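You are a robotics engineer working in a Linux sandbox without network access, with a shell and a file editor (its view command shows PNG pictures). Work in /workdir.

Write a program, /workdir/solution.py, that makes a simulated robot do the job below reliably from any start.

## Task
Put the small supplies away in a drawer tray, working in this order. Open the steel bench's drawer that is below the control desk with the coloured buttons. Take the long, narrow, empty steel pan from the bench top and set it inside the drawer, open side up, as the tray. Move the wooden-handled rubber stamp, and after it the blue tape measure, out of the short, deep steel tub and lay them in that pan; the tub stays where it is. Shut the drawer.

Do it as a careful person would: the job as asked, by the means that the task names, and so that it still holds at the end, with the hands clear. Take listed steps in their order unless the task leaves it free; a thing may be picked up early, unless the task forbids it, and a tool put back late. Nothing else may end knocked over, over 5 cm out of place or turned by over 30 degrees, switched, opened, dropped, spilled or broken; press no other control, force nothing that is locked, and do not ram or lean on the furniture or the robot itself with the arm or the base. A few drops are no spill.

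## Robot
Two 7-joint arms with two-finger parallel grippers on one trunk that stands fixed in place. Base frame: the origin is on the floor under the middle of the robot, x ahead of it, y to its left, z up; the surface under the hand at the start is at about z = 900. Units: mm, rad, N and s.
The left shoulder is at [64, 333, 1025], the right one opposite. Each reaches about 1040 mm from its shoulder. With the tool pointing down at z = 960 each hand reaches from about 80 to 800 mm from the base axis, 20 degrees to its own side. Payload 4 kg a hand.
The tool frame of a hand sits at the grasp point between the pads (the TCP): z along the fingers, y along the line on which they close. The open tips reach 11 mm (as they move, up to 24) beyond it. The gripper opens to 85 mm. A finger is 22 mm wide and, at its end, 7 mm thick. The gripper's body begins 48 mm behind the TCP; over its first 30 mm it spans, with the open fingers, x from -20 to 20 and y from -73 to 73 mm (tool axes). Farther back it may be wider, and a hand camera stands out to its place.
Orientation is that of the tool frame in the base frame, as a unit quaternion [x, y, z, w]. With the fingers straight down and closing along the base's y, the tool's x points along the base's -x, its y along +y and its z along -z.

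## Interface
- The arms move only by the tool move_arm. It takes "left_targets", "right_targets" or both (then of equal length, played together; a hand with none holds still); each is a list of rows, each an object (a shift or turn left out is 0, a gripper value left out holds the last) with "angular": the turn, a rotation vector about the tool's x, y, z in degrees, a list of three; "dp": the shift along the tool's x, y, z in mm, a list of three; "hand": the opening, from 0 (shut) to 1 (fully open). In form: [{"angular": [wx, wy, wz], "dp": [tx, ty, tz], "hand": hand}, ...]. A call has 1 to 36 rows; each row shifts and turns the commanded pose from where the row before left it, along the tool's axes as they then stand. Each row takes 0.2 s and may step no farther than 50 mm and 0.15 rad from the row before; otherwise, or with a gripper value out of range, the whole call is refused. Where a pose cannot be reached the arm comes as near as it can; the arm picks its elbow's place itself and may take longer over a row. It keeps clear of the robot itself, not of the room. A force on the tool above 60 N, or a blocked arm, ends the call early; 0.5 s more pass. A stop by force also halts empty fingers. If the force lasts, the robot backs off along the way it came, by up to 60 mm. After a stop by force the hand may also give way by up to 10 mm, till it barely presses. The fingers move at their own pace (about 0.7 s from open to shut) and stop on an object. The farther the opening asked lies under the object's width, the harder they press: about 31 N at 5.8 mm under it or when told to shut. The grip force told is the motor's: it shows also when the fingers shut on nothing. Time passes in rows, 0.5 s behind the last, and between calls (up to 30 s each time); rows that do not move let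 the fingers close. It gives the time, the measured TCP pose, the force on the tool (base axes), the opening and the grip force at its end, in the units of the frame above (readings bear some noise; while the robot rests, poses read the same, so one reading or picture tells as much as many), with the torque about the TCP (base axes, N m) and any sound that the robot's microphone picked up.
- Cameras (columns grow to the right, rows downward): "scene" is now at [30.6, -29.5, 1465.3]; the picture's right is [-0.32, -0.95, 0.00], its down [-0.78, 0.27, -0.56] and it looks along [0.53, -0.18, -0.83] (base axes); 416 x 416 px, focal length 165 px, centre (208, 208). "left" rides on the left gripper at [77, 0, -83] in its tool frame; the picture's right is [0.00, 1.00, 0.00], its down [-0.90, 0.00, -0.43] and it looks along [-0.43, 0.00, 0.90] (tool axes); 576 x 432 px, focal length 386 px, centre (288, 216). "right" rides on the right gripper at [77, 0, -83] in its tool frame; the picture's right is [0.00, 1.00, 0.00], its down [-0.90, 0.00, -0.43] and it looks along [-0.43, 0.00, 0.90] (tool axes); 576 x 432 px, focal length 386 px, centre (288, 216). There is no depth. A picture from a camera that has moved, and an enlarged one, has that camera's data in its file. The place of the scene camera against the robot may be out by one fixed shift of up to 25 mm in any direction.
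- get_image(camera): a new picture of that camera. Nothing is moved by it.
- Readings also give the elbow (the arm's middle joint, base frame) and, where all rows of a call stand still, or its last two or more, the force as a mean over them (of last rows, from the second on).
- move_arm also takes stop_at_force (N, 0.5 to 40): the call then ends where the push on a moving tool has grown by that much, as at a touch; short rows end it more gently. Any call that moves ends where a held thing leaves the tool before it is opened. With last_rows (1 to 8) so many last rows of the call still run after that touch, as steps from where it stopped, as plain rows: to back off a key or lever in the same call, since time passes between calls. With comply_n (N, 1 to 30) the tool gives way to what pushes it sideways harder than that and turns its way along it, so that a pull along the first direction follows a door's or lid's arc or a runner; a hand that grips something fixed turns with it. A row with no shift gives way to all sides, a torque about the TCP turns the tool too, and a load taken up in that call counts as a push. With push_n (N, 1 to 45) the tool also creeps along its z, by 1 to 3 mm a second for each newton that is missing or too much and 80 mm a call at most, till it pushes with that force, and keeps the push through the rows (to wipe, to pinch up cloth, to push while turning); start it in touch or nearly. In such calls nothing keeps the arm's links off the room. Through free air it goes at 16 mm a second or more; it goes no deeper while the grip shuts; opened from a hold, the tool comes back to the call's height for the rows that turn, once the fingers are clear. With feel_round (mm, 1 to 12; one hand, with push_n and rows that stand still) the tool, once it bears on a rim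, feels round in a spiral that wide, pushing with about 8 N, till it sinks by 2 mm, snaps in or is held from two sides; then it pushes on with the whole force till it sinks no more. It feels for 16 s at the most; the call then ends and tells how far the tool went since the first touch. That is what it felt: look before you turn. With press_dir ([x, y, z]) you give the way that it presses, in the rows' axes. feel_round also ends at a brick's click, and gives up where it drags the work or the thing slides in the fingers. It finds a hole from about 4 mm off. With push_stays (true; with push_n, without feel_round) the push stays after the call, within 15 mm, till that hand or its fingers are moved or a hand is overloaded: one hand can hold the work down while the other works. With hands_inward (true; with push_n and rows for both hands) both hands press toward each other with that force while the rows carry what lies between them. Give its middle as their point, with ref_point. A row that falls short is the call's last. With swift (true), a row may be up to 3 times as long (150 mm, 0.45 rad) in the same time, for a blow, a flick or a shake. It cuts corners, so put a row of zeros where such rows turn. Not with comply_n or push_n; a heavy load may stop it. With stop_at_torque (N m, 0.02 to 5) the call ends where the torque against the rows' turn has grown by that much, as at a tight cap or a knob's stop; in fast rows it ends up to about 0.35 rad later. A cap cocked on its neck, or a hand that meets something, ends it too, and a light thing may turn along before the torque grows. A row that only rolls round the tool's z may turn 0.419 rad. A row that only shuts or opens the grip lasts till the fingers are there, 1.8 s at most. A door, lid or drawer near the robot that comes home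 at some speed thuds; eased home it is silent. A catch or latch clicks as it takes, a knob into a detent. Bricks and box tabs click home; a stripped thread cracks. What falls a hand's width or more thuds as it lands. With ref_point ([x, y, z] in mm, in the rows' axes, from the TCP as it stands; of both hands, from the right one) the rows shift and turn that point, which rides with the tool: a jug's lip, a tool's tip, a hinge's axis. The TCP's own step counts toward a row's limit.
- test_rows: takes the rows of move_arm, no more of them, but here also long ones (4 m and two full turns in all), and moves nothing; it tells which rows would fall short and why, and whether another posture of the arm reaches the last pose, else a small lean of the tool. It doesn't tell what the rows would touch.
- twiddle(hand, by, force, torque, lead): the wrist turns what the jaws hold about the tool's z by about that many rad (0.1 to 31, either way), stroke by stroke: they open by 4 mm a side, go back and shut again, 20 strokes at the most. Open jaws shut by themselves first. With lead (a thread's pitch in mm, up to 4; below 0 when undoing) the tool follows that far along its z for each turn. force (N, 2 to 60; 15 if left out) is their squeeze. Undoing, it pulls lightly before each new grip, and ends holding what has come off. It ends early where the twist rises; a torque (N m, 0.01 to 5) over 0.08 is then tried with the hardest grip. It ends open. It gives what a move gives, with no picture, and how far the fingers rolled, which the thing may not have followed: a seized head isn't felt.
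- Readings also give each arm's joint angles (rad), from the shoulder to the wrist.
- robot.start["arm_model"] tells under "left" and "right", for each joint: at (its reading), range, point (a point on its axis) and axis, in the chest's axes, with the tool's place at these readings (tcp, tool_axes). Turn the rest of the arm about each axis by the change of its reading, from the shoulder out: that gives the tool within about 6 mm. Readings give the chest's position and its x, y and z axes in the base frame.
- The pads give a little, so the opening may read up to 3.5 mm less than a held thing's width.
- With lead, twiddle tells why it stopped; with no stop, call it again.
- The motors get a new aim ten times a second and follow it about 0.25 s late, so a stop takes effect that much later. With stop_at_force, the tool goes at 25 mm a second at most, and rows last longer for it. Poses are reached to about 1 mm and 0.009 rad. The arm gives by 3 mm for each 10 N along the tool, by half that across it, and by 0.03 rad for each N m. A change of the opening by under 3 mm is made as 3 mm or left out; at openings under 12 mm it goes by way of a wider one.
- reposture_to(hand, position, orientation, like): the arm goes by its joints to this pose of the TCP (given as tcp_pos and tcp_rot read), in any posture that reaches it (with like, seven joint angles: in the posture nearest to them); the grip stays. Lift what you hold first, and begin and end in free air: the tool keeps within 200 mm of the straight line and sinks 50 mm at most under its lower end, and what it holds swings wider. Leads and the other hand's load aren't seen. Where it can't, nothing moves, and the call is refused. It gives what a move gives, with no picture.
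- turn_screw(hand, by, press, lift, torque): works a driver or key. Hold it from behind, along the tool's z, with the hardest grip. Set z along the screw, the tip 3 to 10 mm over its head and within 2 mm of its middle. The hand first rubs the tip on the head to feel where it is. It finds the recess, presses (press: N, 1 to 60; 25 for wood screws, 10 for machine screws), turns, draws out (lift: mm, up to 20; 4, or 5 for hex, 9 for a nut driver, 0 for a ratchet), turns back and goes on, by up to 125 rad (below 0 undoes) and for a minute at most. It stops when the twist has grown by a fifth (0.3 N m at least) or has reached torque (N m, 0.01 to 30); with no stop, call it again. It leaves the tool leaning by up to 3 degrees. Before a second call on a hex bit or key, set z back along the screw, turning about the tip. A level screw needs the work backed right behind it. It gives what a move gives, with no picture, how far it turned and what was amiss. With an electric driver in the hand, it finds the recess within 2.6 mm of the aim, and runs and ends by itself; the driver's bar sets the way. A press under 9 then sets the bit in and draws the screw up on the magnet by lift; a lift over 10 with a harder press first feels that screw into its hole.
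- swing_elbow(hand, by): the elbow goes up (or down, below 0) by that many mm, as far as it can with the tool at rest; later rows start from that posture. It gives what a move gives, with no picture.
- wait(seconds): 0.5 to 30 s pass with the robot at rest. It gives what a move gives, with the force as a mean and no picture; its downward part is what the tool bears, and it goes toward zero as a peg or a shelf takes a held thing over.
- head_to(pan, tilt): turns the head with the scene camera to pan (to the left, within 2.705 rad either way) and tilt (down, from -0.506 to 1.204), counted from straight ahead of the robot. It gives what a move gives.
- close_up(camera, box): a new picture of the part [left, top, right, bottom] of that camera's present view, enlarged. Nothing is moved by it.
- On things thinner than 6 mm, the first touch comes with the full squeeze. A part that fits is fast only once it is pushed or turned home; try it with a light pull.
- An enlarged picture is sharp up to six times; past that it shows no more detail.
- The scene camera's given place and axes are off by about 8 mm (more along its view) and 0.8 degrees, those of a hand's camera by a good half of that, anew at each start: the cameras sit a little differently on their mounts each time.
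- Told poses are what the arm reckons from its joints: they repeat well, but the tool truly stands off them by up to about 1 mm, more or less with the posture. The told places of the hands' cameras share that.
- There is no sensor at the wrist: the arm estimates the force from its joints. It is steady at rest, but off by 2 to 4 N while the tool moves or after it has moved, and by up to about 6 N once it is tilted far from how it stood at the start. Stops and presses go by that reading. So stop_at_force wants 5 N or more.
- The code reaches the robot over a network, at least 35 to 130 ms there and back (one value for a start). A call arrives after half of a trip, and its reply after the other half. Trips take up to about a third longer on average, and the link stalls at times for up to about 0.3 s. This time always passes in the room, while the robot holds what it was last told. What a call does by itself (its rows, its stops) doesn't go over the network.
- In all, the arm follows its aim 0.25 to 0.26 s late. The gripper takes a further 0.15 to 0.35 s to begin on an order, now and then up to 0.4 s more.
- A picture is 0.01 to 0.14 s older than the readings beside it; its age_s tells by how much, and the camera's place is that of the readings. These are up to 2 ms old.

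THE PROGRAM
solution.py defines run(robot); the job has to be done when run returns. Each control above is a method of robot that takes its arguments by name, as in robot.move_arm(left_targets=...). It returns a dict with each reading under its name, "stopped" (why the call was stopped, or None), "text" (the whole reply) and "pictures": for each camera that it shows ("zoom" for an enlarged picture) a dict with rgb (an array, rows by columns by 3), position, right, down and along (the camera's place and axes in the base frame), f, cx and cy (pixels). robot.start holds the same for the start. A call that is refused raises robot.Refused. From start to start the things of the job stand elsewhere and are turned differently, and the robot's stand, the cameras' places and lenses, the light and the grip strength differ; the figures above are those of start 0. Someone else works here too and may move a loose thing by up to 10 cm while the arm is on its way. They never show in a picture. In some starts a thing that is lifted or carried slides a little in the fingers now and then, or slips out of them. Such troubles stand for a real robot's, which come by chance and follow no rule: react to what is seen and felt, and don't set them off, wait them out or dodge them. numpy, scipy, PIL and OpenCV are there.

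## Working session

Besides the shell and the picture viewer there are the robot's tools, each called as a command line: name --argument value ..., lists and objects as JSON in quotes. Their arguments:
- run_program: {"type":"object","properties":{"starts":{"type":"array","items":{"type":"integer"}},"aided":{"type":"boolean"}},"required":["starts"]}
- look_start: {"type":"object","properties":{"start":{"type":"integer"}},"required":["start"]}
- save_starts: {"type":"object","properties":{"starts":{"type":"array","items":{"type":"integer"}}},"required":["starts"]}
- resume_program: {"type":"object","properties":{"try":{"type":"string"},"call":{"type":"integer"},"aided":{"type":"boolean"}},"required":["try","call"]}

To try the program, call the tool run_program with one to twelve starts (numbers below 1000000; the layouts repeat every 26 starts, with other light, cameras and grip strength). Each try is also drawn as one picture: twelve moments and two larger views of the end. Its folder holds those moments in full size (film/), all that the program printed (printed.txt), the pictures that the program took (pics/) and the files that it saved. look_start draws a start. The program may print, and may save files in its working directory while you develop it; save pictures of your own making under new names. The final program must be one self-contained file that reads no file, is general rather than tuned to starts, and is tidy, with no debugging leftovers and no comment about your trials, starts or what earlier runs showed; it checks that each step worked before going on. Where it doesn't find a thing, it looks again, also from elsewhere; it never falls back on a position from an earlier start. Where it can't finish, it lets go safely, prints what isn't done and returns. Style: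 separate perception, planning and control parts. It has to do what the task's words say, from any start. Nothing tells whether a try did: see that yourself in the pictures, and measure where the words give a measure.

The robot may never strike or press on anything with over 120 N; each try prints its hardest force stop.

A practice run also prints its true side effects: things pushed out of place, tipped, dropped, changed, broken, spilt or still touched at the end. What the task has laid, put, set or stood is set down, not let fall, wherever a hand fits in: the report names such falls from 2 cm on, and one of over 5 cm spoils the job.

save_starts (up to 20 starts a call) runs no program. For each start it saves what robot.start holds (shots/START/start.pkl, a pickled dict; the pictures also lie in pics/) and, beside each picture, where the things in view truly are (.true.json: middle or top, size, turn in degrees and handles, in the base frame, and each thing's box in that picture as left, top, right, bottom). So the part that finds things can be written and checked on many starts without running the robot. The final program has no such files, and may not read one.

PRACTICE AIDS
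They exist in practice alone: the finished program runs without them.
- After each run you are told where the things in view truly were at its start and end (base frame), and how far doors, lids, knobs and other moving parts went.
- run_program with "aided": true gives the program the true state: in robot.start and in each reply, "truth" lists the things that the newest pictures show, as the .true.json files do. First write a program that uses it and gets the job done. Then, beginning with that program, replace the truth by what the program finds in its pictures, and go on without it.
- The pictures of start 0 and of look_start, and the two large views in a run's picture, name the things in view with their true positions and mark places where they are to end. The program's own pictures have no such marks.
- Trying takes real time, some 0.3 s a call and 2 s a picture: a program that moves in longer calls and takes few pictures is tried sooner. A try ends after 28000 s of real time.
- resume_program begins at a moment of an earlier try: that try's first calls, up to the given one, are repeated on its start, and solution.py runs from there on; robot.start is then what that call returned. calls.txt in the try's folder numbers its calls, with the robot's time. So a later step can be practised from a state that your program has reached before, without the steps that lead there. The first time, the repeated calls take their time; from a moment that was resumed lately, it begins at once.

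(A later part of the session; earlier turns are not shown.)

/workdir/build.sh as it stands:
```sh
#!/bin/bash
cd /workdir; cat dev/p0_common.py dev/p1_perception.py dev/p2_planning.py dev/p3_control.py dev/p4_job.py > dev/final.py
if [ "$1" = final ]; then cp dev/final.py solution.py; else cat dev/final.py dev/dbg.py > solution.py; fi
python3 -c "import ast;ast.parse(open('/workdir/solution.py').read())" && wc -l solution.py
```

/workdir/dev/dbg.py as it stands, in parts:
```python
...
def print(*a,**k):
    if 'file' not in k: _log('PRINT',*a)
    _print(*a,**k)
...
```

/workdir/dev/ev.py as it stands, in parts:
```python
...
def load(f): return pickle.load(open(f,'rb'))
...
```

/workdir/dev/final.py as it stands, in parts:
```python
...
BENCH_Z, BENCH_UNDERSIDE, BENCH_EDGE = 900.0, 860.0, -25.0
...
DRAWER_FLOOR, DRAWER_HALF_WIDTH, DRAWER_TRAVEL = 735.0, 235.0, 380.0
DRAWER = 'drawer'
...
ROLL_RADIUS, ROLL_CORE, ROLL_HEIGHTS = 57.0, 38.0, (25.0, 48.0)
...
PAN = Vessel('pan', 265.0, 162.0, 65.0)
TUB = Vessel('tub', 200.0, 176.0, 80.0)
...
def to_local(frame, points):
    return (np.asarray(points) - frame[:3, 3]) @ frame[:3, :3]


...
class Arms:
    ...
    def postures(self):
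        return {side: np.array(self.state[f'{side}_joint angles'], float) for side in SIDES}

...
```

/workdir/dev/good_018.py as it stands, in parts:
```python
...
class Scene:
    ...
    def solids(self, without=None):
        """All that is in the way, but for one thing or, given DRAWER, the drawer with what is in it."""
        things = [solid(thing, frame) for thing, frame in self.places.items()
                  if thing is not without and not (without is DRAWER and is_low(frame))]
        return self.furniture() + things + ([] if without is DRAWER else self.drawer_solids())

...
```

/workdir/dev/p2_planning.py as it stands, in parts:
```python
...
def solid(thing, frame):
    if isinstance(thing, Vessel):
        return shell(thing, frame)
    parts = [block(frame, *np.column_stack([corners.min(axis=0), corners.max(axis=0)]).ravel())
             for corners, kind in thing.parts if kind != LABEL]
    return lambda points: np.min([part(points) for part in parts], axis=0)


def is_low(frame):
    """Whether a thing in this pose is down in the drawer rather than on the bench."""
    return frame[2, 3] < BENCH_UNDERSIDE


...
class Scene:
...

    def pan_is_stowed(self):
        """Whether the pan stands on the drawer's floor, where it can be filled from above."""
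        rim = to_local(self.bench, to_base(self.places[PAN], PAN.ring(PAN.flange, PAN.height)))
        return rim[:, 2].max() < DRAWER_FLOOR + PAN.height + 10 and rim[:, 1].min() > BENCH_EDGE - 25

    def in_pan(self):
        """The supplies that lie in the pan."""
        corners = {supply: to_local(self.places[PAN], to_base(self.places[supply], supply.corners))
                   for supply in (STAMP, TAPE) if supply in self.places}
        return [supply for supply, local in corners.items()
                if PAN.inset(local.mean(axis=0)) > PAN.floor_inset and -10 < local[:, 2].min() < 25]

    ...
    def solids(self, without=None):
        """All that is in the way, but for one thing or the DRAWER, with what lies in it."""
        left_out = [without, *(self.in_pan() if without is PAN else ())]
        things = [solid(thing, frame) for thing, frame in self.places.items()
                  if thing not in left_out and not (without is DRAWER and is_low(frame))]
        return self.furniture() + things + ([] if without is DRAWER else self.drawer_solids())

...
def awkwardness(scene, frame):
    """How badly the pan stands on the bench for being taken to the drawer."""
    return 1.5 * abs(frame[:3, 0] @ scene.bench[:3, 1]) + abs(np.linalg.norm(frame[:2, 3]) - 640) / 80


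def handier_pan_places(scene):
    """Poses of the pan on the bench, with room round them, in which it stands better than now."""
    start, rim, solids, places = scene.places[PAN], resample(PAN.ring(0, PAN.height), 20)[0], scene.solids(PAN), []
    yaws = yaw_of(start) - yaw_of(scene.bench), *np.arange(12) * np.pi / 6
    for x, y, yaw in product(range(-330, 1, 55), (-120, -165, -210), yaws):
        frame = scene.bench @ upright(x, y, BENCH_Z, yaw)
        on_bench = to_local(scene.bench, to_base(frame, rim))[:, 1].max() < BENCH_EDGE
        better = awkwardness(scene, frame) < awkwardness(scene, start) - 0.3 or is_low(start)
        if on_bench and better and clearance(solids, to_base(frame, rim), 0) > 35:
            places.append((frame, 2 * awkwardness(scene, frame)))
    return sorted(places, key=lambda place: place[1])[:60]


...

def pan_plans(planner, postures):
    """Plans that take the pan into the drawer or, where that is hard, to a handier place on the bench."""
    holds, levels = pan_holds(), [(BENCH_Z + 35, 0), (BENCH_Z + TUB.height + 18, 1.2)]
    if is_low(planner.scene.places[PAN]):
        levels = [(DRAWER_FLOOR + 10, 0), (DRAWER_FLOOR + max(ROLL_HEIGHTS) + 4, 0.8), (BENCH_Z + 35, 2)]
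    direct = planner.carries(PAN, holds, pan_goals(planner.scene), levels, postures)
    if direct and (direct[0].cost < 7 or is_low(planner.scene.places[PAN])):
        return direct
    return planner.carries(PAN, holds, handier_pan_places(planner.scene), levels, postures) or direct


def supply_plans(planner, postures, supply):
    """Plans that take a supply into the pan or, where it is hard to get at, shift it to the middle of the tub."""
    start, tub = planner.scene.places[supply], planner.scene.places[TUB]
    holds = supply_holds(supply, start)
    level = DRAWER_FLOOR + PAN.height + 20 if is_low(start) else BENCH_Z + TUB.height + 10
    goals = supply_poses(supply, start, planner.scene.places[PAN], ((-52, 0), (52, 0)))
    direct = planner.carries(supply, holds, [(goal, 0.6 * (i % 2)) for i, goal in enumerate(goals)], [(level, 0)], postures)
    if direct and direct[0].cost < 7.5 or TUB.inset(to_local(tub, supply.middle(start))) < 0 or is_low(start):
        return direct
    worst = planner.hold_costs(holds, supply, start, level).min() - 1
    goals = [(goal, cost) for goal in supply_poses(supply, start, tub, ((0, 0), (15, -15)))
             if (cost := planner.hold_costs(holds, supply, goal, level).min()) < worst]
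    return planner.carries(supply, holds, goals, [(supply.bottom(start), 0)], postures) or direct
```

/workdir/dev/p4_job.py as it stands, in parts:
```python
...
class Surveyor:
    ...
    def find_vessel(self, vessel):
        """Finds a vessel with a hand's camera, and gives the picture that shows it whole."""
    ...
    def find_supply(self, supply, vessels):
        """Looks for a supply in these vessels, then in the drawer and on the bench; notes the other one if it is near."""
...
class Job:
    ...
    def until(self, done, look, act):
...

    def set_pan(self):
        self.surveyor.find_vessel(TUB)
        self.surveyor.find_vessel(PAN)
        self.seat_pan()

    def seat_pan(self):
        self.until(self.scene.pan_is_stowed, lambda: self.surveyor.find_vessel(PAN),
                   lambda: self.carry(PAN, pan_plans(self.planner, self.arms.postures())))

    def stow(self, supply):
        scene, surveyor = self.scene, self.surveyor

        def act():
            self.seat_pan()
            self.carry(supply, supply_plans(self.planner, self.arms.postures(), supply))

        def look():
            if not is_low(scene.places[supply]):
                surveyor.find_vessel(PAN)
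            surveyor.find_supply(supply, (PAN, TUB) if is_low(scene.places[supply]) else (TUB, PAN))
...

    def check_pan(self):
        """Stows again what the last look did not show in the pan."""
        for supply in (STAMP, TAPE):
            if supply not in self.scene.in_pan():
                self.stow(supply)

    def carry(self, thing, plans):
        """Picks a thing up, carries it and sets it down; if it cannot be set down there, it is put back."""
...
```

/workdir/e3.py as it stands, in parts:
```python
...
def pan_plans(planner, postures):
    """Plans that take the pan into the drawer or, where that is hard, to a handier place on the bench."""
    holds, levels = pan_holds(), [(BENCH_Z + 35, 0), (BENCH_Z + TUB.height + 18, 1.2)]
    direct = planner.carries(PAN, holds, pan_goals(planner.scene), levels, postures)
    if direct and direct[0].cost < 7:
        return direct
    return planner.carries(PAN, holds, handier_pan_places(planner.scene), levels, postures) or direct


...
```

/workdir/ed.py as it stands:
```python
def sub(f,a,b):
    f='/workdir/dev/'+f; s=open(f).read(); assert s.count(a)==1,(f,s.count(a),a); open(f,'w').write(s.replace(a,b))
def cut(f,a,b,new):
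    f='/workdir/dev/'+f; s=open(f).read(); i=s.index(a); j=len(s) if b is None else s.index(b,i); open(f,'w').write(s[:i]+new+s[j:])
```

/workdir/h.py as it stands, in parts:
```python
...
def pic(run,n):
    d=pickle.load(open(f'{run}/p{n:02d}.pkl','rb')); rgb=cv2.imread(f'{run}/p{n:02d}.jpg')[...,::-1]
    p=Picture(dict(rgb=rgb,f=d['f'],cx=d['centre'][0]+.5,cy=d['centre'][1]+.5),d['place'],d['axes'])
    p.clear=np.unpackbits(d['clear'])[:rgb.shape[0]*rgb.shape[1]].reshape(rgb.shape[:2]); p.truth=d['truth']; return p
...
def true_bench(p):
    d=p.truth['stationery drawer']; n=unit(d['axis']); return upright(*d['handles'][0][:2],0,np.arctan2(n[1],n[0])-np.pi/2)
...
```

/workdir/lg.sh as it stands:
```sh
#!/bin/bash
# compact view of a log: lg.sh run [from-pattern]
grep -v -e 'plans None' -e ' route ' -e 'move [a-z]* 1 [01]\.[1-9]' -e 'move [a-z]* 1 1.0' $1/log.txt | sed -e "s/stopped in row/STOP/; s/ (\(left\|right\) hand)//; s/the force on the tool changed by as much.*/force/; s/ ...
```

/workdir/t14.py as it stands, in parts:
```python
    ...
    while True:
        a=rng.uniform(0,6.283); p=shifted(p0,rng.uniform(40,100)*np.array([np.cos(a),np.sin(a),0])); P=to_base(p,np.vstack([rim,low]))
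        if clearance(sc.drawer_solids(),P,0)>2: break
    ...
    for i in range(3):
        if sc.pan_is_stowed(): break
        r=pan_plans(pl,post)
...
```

```bash
cd /workdir && python3 - <<'EOF'
from ed import *
f='p2_planning.py'
sub(f,'''    if is_low(planner.scene.places[PAN]):
        levels = [(DRAWER_FLOOR + 10, 0), (DRAWER_FLOOR + max(ROLL_HEIGHTS) + 4, 0.8), (BENCH_Z + 35, 2)]
''','')
sub(f,"    if direct and (direct[0].cost < 7 or is_low(planner.scene.places[PAN])):\n","    if direct and direct[0].cost < 7:\n")
sub(f,"awkwardness(scene, start) - 0.3 or is_low(start)","awkwardness(scene, start) - 0.3")
cut(f,"    def pan_is_stowed(self):","    def in_pan(self):","")
sub(f,'''        """All that is in the way, but for one thing or the DRAWER, with what lies in it."""
        left_out = [without, *(self.in_pan() if without is PAN else ())]
        things = [solid(thing, frame) for thing, frame in self.places.items()
                  if thing not in left_out and not (without is DRAWER and is_low(frame))]
''','''        """All that is in the way, but for one thing or, given DRAWER, the drawer with what is in it."""
        things = [solid(thing, frame) for thing, frame in self.places.items()
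                  if thing is not without and not (without is DRAWER and is_low(frame))]
''')
sub(f,'''def pan_plans(planner, postures):''','''def spots_in_pan(scene):
    """Two spots of the pan's floor for the supplies; they lie toward the front if the bench overhangs the pan."""
    pan = scene.places[PAN]
    out = to_local(scene.bench, pan[:3, 3])[1] - BENCH_EDGE
    aside = np.clip(65 - out, 0, 28) * np.sign(pan[:3, 1] @ scene.bench[:3, 1])
    return (-52, aside), (52, aside)


def pan_plans(planner, postures):''')
sub(f,"planner.scene.places[PAN], ((-52, 0), (52, 0)))","planner.scene.places[PAN], spots_in_pan(planner.scene))")
f='p4_job.py'
cut(f,"    def set_pan(self):","    def check_pan(self):",'''    def set_pan(self):
        self.surveyor.find_vessel(TUB)
        self.surveyor.find_vessel(PAN)
        self.until(lambda: is_low(self.scene.places[PAN]), lambda: self.surveyor.find_vessel(PAN),
                   lambda: self.carry(PAN, pan_plans(self.planner, self.arms.postures())))

    def stow(self, supply):
        scene, surveyor = self.scene, self.surveyor

        def look():
            if not is_low(scene.places[supply]):
                surveyor.find_vessel(PAN)
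            surveyor.find_supply(supply, (PAN, TUB) if is_low(scene.places[supply]) else (TUB, PAN))

        surveyor.find_supply(supply, (TUB, PAN))
        self.until(lambda: supply in scene.in_pan(), look,
                   lambda: self.carry(supply, supply_plans(self.planner, self.arms.postures(), supply)))

''')
EOF
./build.sh; sed -i 's/if sc.pan_is_stowed(): break/break/; s/a=rng.uniform(0,6.283); p=shifted(p0,rng.uniform(40,100)/a=yaw_of(sc.bench)-1.57+rng.uniform(-.6,.6); p=shifted(p0,rng.uniform(65,100)/' t14.py; sed -i 's/if sc.pan_is_stowed(): break/if is_low(sc.places[PAN]): break/' t5.py
export OMP_NUM_THREADS=1; (python3 t14.py 1 5 5 22 > /tmp/a.txt 2>&1 &  python3 t14.py 2 4 1 14 19 > /tmp/b.txt 2>&1; wait); cat /tmp/a.txt /tmp/b.txt
```

```text
1904 solution.py
5 229 x 67 out -3 ['stam 2.7', 'tape 5.5'] 12.2
5 229 x 25 out 6 ['stam 1.8', 'tape 5.3'] 9.1
5 229 x 48 out 17 ['stam 1.7', 'tape 4.7'] 9.1
5 229 x 96 out 22 ['stam 1.6', 'tape 4.6'] 10.2
5 229 x 70 out 29 ['stam 1.5', 'tape 4.4'] 10.0
22 280 x 91 out 50 ['stam 1.6', 'tape 4.4'] 5.6
22 280 x 47 out 39 ['stam 1.6', 'tape 4.3'] 6.6
22 280 x 47 out 51 ['stam 1.6', 'tape 4.4'] 4.7
22 280 x 32 out 58 ['stam 1.6', 'tape 4.4'] 6.9
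22 280 x 40 out 60 ['stam 1.6', 'tape 4.4'] 7.0
1 280 x 45 out 58 ['stam 1.6', 'tape 5.0'] 7.7
1 280 x 91 out 67 ['stam 1.7', 'tape 5.0'] 8.0
1 280 x 77 out 40 ['stam 1.8', 'tape 5.0'] 6.2
1 280 x 42 out 68 ['stam 1.6', 'tape 5.0'] 8.1
14 280 x 43 out 45 ['stam 1.8', 'tape 5.0'] 6.6
14 280 x 71 out 60 ['stam 1.7', 'tape 5.0'] 7.1
14 280 x 59 out 42 ['stam 1.8', 'tape 5.0'] 6.2
14 280 x 58 out 43 ['stam 1.8', 'tape 5.0'] 6.1
19 280 x 57 out 59 ['stam 1.6', 'tape 4.4'] 6.8
19 280 x 51 out 49 ['stam 1.6', 'tape 4.4'] 4.9
19 280 x 45 out 35 ['stam 1.6', 'tape 4.4'] 6.6
19 280 x 63 out 41 ['stam 1.6', 'tape 4.4'] 6.8
```

```bash
cd /workdir && python3 - <<'EOF'
exec(open('h.py').read())
R=[]
for run in sorted(glob.glob('runs/01[789]_*')+glob.glob('runs/021_*')):
    F=pickle.load(open(run+'/fits.pkl','rb')); rs=[c for c in F if c[0]=='roll']
    if not rs: continue
    p=pic(run,rs[0][1][0]); T=true_bench(p)
    R.append((run[5:],p.truth['stationery drawer']['now'],[(round(float(c[6]),2),*to_local(T,c[5][:3,3])[:2].round().astype(int).tolist()) for c in rs]))
print(R[0]); print('roll1 min',sorted(r[2][0][0] for r in R)[:8])
for r in R:
    a,b=r[2][:2]
    if a[0]<0.55 or np.hypot(a[1]-R[0][2][0][1],a[2]-R[0][2][0][2])>8 or (b[0]>.35 and np.hypot(b[1]-R[0][2][1][1],b[2]-R[0][2][1][2])>12) or (b[0]<.35 and r[1]>300): print(r)
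EOF
./lg.sh runs/018_start34 170 | grep -e 'pan' | head -8
```

```text
('017_start11', 336.8, [(0.94, -159, -163), (0.9, -149, -322)])
roll1 min [0.86, 0.9, 0.91, 0.91, 0.91, 0.92, 0.92, 0.92]
('017_start15', 331.4, [(0.92, -160, -164), (0.6, -138, -304)])
('017_start16', 278.5, [(0.91, -158, -163), (0.58, -137, -304)])
('017_start17', 281.5, [(0.93, -159, -165), (0.49, -137, -305)])
('017_start18', 330.5, [(0.94, -160, -164), (0.12, 145, -109)])
('017_start2', 281.4, [(0.94, -160, -165), (0.59, -138, -305)])
('018_start21', 330.6, [(0.94, -160, -166), (0.59, -139, -307)])
('018_start23', 279.6, [(0.94, -160, -166), (0.56, -138, -306)])
('018_start24', 332.0, [(0.94, -158, -167), (0.51, -138, -306)])
('018_start25', 329.3, [(0.94, -161, -165), (0.6, -138, -304)])
('018_start26', 335.0, [(0.93, -159, -164), (0.56, -136, -303)])
('018_start27', 282.2, [(0.93, -159, -166), (0.59, -137, -307)])
('018_start30', 331.9, [(0.95, -158, -163), (0.52, -136, -302)])
('018_start34', 331.5, [(0.92, -160, -165), (0.13, 155, -285)])
('019_start37', 334.9, [(0.94, -158, -164), (0.5, -137, -303)])
('019_start40', 281.1, [(0.92, -158, -165), (0.6, -137, -305)])
('019_start41', 333.3, [(0.92, -158, -164), (0.55, -136, -303)])
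('021_start32', 334.5, [(0.92, -158, -164), (0.6, -136, -301)])
[  24.6 #15] outline pan [4] score 0.53 [730.5, -322.4, 900.0] err [15.5, 4.6, 0.5] yaw 0.5 tilt 0/0 2.5s
[  80.6 #42] outline pan [9] score 0.94 [714.1, -328.6, 900.0] err [-0.9, -1.6, 0.5] yaw 0.0 tilt 0/0 1.2s
[  80.6 #42] plans pan 1488 20 right cost 1.94 (0.88) grip [609.0, -280.0, 937.0] tilt 18 w 13.0 end [406.0, -49.0, 772.0] gap 7.3 1.7s
[  89.0 #47] outline pan [10] score 0.82 [714.5, -328.7, 900.0] err [-0.5, -1.7, 0.5] yaw -0.0 tilt 0/0 0.3s
[  91.7 #49] outline pan [11] score 0.88 [715.0, -328.5, 900.0] err [0.0, -1.5, 0.5] yaw 0.5 tilt 0/0 0.3s
[ 120.6 #62] outline pan [12] score 0.94 [498.1, -27.6, 735.0] err [0.1, -1.6, -0.5] yaw 0.3 tilt 0/0 1.2s
[ 157.4 #82] outline pan [17] score 0.32 [578.1, -21.0, 735.0] err [80.1, 5.0, -0.5] yaw -0.2 tilt 0/0 0.4s
[ 177.8 #89] outline pan [18] score 0.87 [497.0, -26.0, 735.0] err [-1.0, 0.0, -0.5] yaw -0.1 tilt 0/0 1.1s
```

```bash
cd /workdir && cat > slides.py <<'EOF'
import re,glob,sys
out={}
for run in sorted(sum((glob.glob(f'runs/{p}_*') for p in sys.argv[1:]),[])):
    try: L=open(run+'/log.txt').read().split('\n')
    except Exception: continue
    cur=None; z=None
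    for l in L:
        m=re.search(r'plans (pan|stamp|tape).* end \[[^,]*, [^,]*, ([0-9.]*)\]',l)
        if m: cur=(m[1],float(m[2])); z=None
        m=re.search(r"'stop_at_force': (7|12)\} tcp \[[^,]*, [^,]*, ([0-9.]*)\] F \[[^]]*\] w (\S+)",l)
        if m and cur: z=float(m[2])
        elif z is not None and cur and ' move ' in l: out.setdefault(cur[0],[]).append((round(z-cur[1],1),run[5:])); cur=z=None
for k,v in out.items(): v.sort(); print(k,len(v),'low',v[:2],'median',v[len(v)//2][0],'high',v[-7:])
EOF
python3 slides.py 011 012 013 017 018 019 021
```

```text
pan 47 low [(-1.1, '019_start40'), (-0.9, '019_start48')] median -0.3 high [(12.2, '013_start5'), (13.9, '017_start4'), (14.0, '013_start5'), (14.7, '017_start16'), (16.4, '013_start4'), (17.5, '011_start1'), (46.1, '021_start48')]
stamp 43 low [(-2.1, '018_start19'), (-0.4, '011_start1')] median 2.5 high [(3.8, '017_start17'), (3.9, '018_start24'), (3.9, '018_start26'), (3.9, '019_start56'), (4.0, '018_start31'), (4.1, '018_start22'), (4.5, '018_start25')]
tape 41 low [(-0.7, '019_start40'), (-0.6, '017_start16')] median 0.3 high [(3.8, '018_start27'), (4.9, '017_start17'), (6.6, '018_start24'), (7.7, '017_start4'), (9.5, '013_start5'), (12.1, '019_start56'), (15.7, '017_start13')]
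```

```bash
cd /workdir && python3 - <<'EOF'
exec(open('h.py').read())
for run in ('017_start13','019_start56','013_start5','017_start4','018_start24'):
    run='runs/'+run; S=[pickle.load(open(f,'rb'))['truth'].get('scrap tub') for f in sorted(glob.glob(run+'/p[0-9]*.pkl'))]; S=[s for s in S if s]
    print(run,S[0]['centre'],S[-1]['centre'],len(S))
EOF
./lg.sh runs/017_start13 150 | grep -A16 'plans tape' | tail -12
```

```text
runs/017_start13 [849.0, -113.0, 940.0] [843.0, -111.0, 940.0] 30
runs/019_start56 [813.0, -78.0, 940.0] [813.0, -78.0, 940.0] 41
runs/013_start5 [742.0, -78.0, 940.0] [742.0, -78.0, 940.0] 23
runs/017_start4 [813.0, -78.0, 940.0] [813.0, -78.0, 940.0] 22
runs/018_start24 [813.0, -148.0, 940.0] [813.0, -148.0, 940.0] 22
[ 275.7 #129]   move right 1 0.0 tcp [818.8, -88.8, 977.5] F [-1.2, 1.6, 2.3] w 32.3 g 28.6  
[ 277.9 #130]   move right 7  tcp [807.2, -87.7, 1059.4] F [-1.3, 0.5, -0.3] w 32.0  
[ 279.8 #131]   move right 6  tcp [701.1, -65.8, 1058.8] F [-0.7, 0.2, -1.4] w 32.0  
[ 281.7 #132]   move right 6  tcp [599.6, -45.0, 1054.9] F [-0.6, 0.9, -1.4] w 32.0  
[ 283.6 #133]   move right 6  tcp [491.5, -22.9, 1056.4] F [-0.7, 0.9, -2.5] w 32.0  
[ 283.6 #134] outline pan [26] score 0.77 [532.2, 16.8, 735.0] err [-0.8, -0.2, -0.5] yaw 0.2 tilt 0/0 0.4s
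[ 294.4 #135]   move right 9  {sf: 7} tcp [491.9, -23.5, 823.2] F [-0.8, 0.3, -0.1] w 32.0 STOP 9: force
[ 295.8 #136]   move right 1  {sf: 12} tcp [494.0, -21.0, 820.7] F [0.5, 1.9, -1.3] w 32.0 STOP 1: force
[ 299.1 #138]   move right 7  tcp [473.8, -41.0, 891.9] F [0.1, 0.3, 2.0] w 40.3  
[ 305.7 #142] outline pan [27] score 0.92 [532.7, 16.2, 735.0] err [-0.3, -0.8, 0.5] yaw -0.3 tilt 0/0 1.1s
[ 305.7 #142] find tape measure [27] score 0.73 [497.7, -18.3, 772.0] err [-0.3, -0.3, 0.0] yaw 0.0 tilt 0/1 0.4s
[ 309.3 #144] find tape measure [27, 28] score 0.74 [497.7, -18.8, 772.0] err [-0.3, -0.8, 0.0] yaw 0.4 tilt 0/1 1.0s
```

```bash
cd /workdir && cat build.sh && wc -l dev/*.py && cat dev/p0_common.py
```

```text
#!/bin/bash
cd /workdir; cat dev/p0_common.py dev/p1_perception.py dev/p2_planning.py dev/p3_control.py dev/p4_job.py > dev/final.py
if [ "$1" = final ]; then cp dev/final.py solution.py; else cat dev/final.py dev/dbg.py > solution.py; fi
python3 -c "import ast;ast.parse(open('/workdir/solution.py').read())" && wc -l solution.py
    98 dev/dbg.py
    19 dev/drop.py
    24 dev/e1.py
    39 dev/e2.py
    20 dev/e3.py
    41 dev/ev.py
  1806 dev/final.py
    29 dev/geo.py
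  1776 dev/good_017.py
  1874 dev/good_018.py
    48 dev/kin.py
     6 dev/only_bench.py
   236 dev/p0_common.py
   431 dev/p1_perception.py
   628 dev/p2_planning.py
   102 dev/p3_control.py
   409 dev/p4_job.py
    11 dev/post.py
    22 dev/tip.py
    52 dev/xlib.py
  7671 total
"""Stow the stamp and the tape measure in a steel pan inside the bench's drawer.

Parts: shapes and frames, perception (pictures to poses), planning (poses to arm paths),
control (paths to robot calls) and the job, which strings them together and checks each step.
Lengths are in mm, angles in rad, and a pose is a 4 x 4 matrix in the base frame.
"""
from dataclasses import dataclass, field
from functools import cache, cached_property
from itertools import product

import cv2
import numpy as np
from scipy.ndimage import map_coordinates
from scipy.optimize import least_squares
from scipy.sparse.csgraph import dijkstra
from scipy.spatial.transform import Rotation

# ======================================================================================
# Shapes and frames
# ======================================================================================

SIDES = ('left', 'right')
X, Y, UP = np.eye(3)

# The bench's frame lies on the floor under the middle of the shut drawer's handle:
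# x runs along the bench to the left, y out of it (the way the drawer opens), z up.
BENCH_Z, BENCH_UNDERSIDE, BENCH_EDGE = 900.0, 860.0, -25.0
BENCH_RIGHT_END, BENCH_MIDDLE = -555.0, (-40.0, -170.0, BENCH_Z)
BAR_Z, BAR_THICKNESS = 790.0, 12.0
FRONT_OUTSIDE, FRONT_INSIDE, FRONT_HALF_WIDTH, FRONT_TOP = -43.0, -64.0, 273.0, 856.0
DRAWER_FLOOR, DRAWER_HALF_WIDTH, DRAWER_TRAVEL = 735.0, 235.0, 380.0
DRAWER = 'drawer'

# Bounds (x, x, y, y, z, z) of what stands at the back of the bench, and the rolls of tape in the drawer.
DESK = (-150.0, 370.0, -900.0, -485.0, 900.0, 1100.0)
CASE = (-525.0, -185.0, -750.0, -362.0, 900.0, 1070.0)
CASE_FLAPS = (-560.0, -160.0, -750.0, -320.0, 1070.0, 1225.0)
ROLL_RADIUS, ROLL_CORE, ROLL_HEIGHTS = 57.0, 38.0, (25.0, 48.0)

# The robot's own body: the slab that carries the arms, and the hand camera on its tool.
SLAB = (-90.0, 160.0, -475.0, 475.0, 670.0, 745.0)
CAMERA_PLACE = np.array([77.0, 0.0, -83.0])
CAMERA_AXES = np.array([[0.0, 1.0, 0.0], [-0.90283, 0.0, -0.43], [-0.43, 0.0, 0.90283]])
WIDEST = 85.0


class Trouble(Exception):
    """A step did not work out."""


@dataclass(frozen=True)
class Vessel:
    """A flanged steel pan; its frame lies under the middle of its floor, x along its length."""
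    name: str
    length: float
    width: float
    height: float
    corner: float = 35.0
    flange: float = 14.5
    floor_inset: float = 26.0
    floor_thickness: float = 4.0

    def inset(self, points):
        """How far these points of its frame lie inside the rim's outer edge, seen from above."""
        over = np.abs(points[..., :2]) - [self.length / 2 - self.corner, self.width / 2 - self.corner]
        return self.corner - np.linalg.norm(np.maximum(over, 0), axis=-1) - np.minimum(over.max(axis=-1), 0)

    def bottom(self, frame):
        return to_base(frame, self.ring(self.floor_inset, 0))[:, 2].min()

    def ring(self, inset, z):
        """A closed line round the vessel, that far inside the rim's outer edge."""
        angles = np.radians(np.arange(4)[:, None] * 90 + np.linspace(0, 90, 7))
        hubs = np.array([[1, 1], [-1, 1], [-1, -1], [1, -1]]) * [self.length / 2 - self.corner,
                                                                 self.width / 2 - self.corner]
        line = hubs[:, None] + (self.corner - inset) * np.stack([np.cos(angles), np.sin(angles)], -1)
        line = line.reshape(-1, 2)
        return np.column_stack([np.vstack([line, line[:1]]), np.full(len(line) + 1, z)])


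PAN = Vessel('pan', 265.0, 162.0, 65.0)
TUB = Vessel('tub', 200.0, 176.0, 80.0)


def unit(vector):
    vector = np.asarray(vector, float)
    return vector / np.linalg.norm(vector)


def pose(rot=np.eye(3), place=(0, 0, 0)):
    result = np.eye(4)
    result[:3, :3], result[:3, 3] = rot, place
    return result


def turn(axis, angle):
    return Rotation.from_rotvec(np.asarray(axis, float) * angle).as_matrix()


def upright(x, y, z, yaw=0.0):
    return pose(turn(UP, yaw), (x, y, z))


def yaw_of(frame):
    return np.arctan2(frame[1, 0], frame[0, 0])


def tool_axes(pointing, closing):
    """Axes of a tool whose fingers point and close along these directions."""
    pointing = unit(pointing)
    closing = unit(closing - pointing * np.dot(closing, pointing))
    return np.column_stack([np.cross(closing, pointing), closing, pointing])


def shifted(frame, vector):
    return pose(frame[:3, :3], frame[:3, 3] + vector)


def backed(frame, distance):
    return shifted(frame, -distance * frame[:3, 2])


def to_base(frame, points):
    return np.asarray(points) @ frame[:3, :3].T + frame[:3, 3]


def to_local(frame, points):
    return (np.asarray(points) - frame[:3, 3]) @ frame[:3, :3]


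def gap(first, second):
    """Distance and angle between two poses."""
    angle = Rotation.from_matrix(first[:3, :3].T @ second[:3, :3]).magnitude()
    return np.linalg.norm(first[:3, 3] - second[:3, 3]), angle


def between(firsts, seconds, step, angle_step):
    """Poses along straight moves (steps x moves x 4 x 4), without their beginnings."""
    shift = seconds[:, :3, 3] - firsts[:, :3, 3]
    spin = Rotation.from_matrix(firsts[:, :3, :3].transpose(0, 2, 1) @ seconds[:, :3, :3]).as_rotvec()
    count = max(np.linalg.norm(shift, axis=1).max() / step, np.linalg.norm(spin, axis=1).max() / angle_step)
    shares = np.linspace(0, 1, int(count) + 2)[1:, None, None]
    result = np.tile(np.eye(4), (len(shares), len(firsts), 1, 1))
    turns = Rotation.from_rotvec((shares * spin).reshape(-1, 3)).as_matrix()
    result[..., :3, :3] = firsts[:, :3, :3] @ turns.reshape(len(shares), -1, 3, 3)
    result[..., :3, 3] = firsts[:, :3, 3] + shares * shift
    return result


def resample(line, spacing):
    """Evenly spaced points on a polyline, and its direction at each."""
    line = np.asarray(line, float)
    run = np.concatenate([[0], np.cumsum(np.linalg.norm(np.diff(line, axis=0), axis=1))])
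    marks = np.linspace(0, run[-1], max(int(round(run[-1] / spacing)), 1) + 1)
    points = np.column_stack([np.interp(marks, run, column) for column in line.T])
    steps = np.diff(points, axis=0)
    return (points[1:] + points[:-1]) / 2, steps / np.linalg.norm(steps, axis=1, keepdims=True)


def box_corners(x0, x1, y0, y1, z0, z1):
    return np.array(list(product((x0, x1), (y0, y1), (z0, z1))), float)


def fingertip(opening):
    """How far the fingertips reach beyond the TCP at this opening."""
    return 24 - 13 * (opening / WIDEST) ** 2


@dataclass(frozen=True, eq=False)
class Pinch:
    """A way to grip: the best spot, the line of closing, the width there, and how far (x, y, z) the spot may be off."""
    spot: np.ndarray
    closing: np.ndarray
    width: float
    slack: tuple = (0, 0, 0)
    cost: float = 0.0


@dataclass(frozen=True, eq=False)
class Supply:
    """A small thing, made of convex parts; standing, its frame lies under its middle, x along its length.

    Each part has the main colour (BODY), the second colour (TRIM) or none that can be relied on (LABEL).
    `rests` are the turns in which it can stay on a level surface.
    """
    name: str
    colours: tuple
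    parts: tuple
    rests: tuple
    pinches: tuple

    @cached_property
    def corners(self):
        return np.vstack([corners for corners, _ in self.parts])

    def resting(self, rot, x, y, z):
        """Its pose with this turn and its middle over x, y when it bears on the level z."""
        turned = self.corners @ rot.T
        middle = (turned.min(axis=0) + turned.max(axis=0)) / 2
        return pose(rot, (x - middle[0], y - middle[1], z - turned[:, 2].min()))

    def middle(self, frame):
        return to_base(frame, (self.corners.min(axis=0) + self.corners.max(axis=0)) / 2)

    def bottom(self, frame):
        return to_base(frame, self.corners)[:, 2].min()


def lathed(*profile, count=12):
    """Corners of a body turned about z, from (radius, z) pairs."""
    angles = np.linspace(0, 2 * np.pi, count, endpoint=False)
    return np.array([(radius * np.cos(a), radius * np.sin(a), z) for radius, z in profile for a in angles])


def tape_disc(radius, y0, y1):
    return lathed((radius, y0), (radius, y1))[:, [0, 2, 1]] + 33 * UP


BODY, TRIM, LABEL = 1, 2, 3
STAMP = Supply('stamp', ('wood',), (
    (box_corners(-31, 31, -15.5, 15.5, 0, 19), BODY), (lathed((8.5, 19), (6.5, 34)), BODY),
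    (lathed((6.5, 34), (11, 50), (15.3, 60), (15.8, 65), (13, 71), (5, 77)), BODY),
    (box_corners(-26, 26, 15.4, 15.6, 0, 14), LABEL), (box_corners(-26, 26, -15.6, -15.4, 0, 14), LABEL)),
    (np.eye(3), turn(X, np.pi / 2), turn(X, -np.pi / 2), turn(Y, 1.87), turn(Y, -1.87)),
    (*(Pinch(64 * UP, turn(UP, heading) @ turn(Y, lean) @ X, 31.0, cost=1.5 * abs(lean))
       for heading, lean in product(np.arange(6) * np.pi / 6, (0, -0.25, 0.25, -0.45, 0.45))),
     Pinch(10 * UP, X, 62.0, (0, 10, 5)), Pinch(10 * UP, Y, 32.0, (20, 0, 5))))
TAPE = Supply('tape measure', ('dark', 'blue'), (
    (np.vstack([tape_disc(33, -14, 14), box_corners(-35, 34, -14, 14, 0, 24)]), BODY),
    (tape_disc(26.5, 14, 16.3), TRIM), (tape_disc(26.5, -16.3, -14), TRIM),
    (tape_disc(21, 16.3, 16.5), LABEL), (tape_disc(21, -16.5, -16.3), LABEL),
    (box_corners(-8.5, 8.5, -7, 7, 32, 35) @ turn(Y, 0.72).T + 33 * UP, TRIM)),
    (np.eye(3), turn(X, np.pi / 2), turn(X, -np.pi / 2)),
    (Pinch(35 * UP, Y, 32.5, (18, 0, 25)),
     *(Pinch(33 * UP, turn(Y, angle + off) @ X, width + 20 * abs(off), (11, 24, 12), 4 * abs(off))
       for (angle, width), off in product(((0, 70.0), (np.pi / 2, 66.0)), (0, -0.25, 0.25)))))
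```

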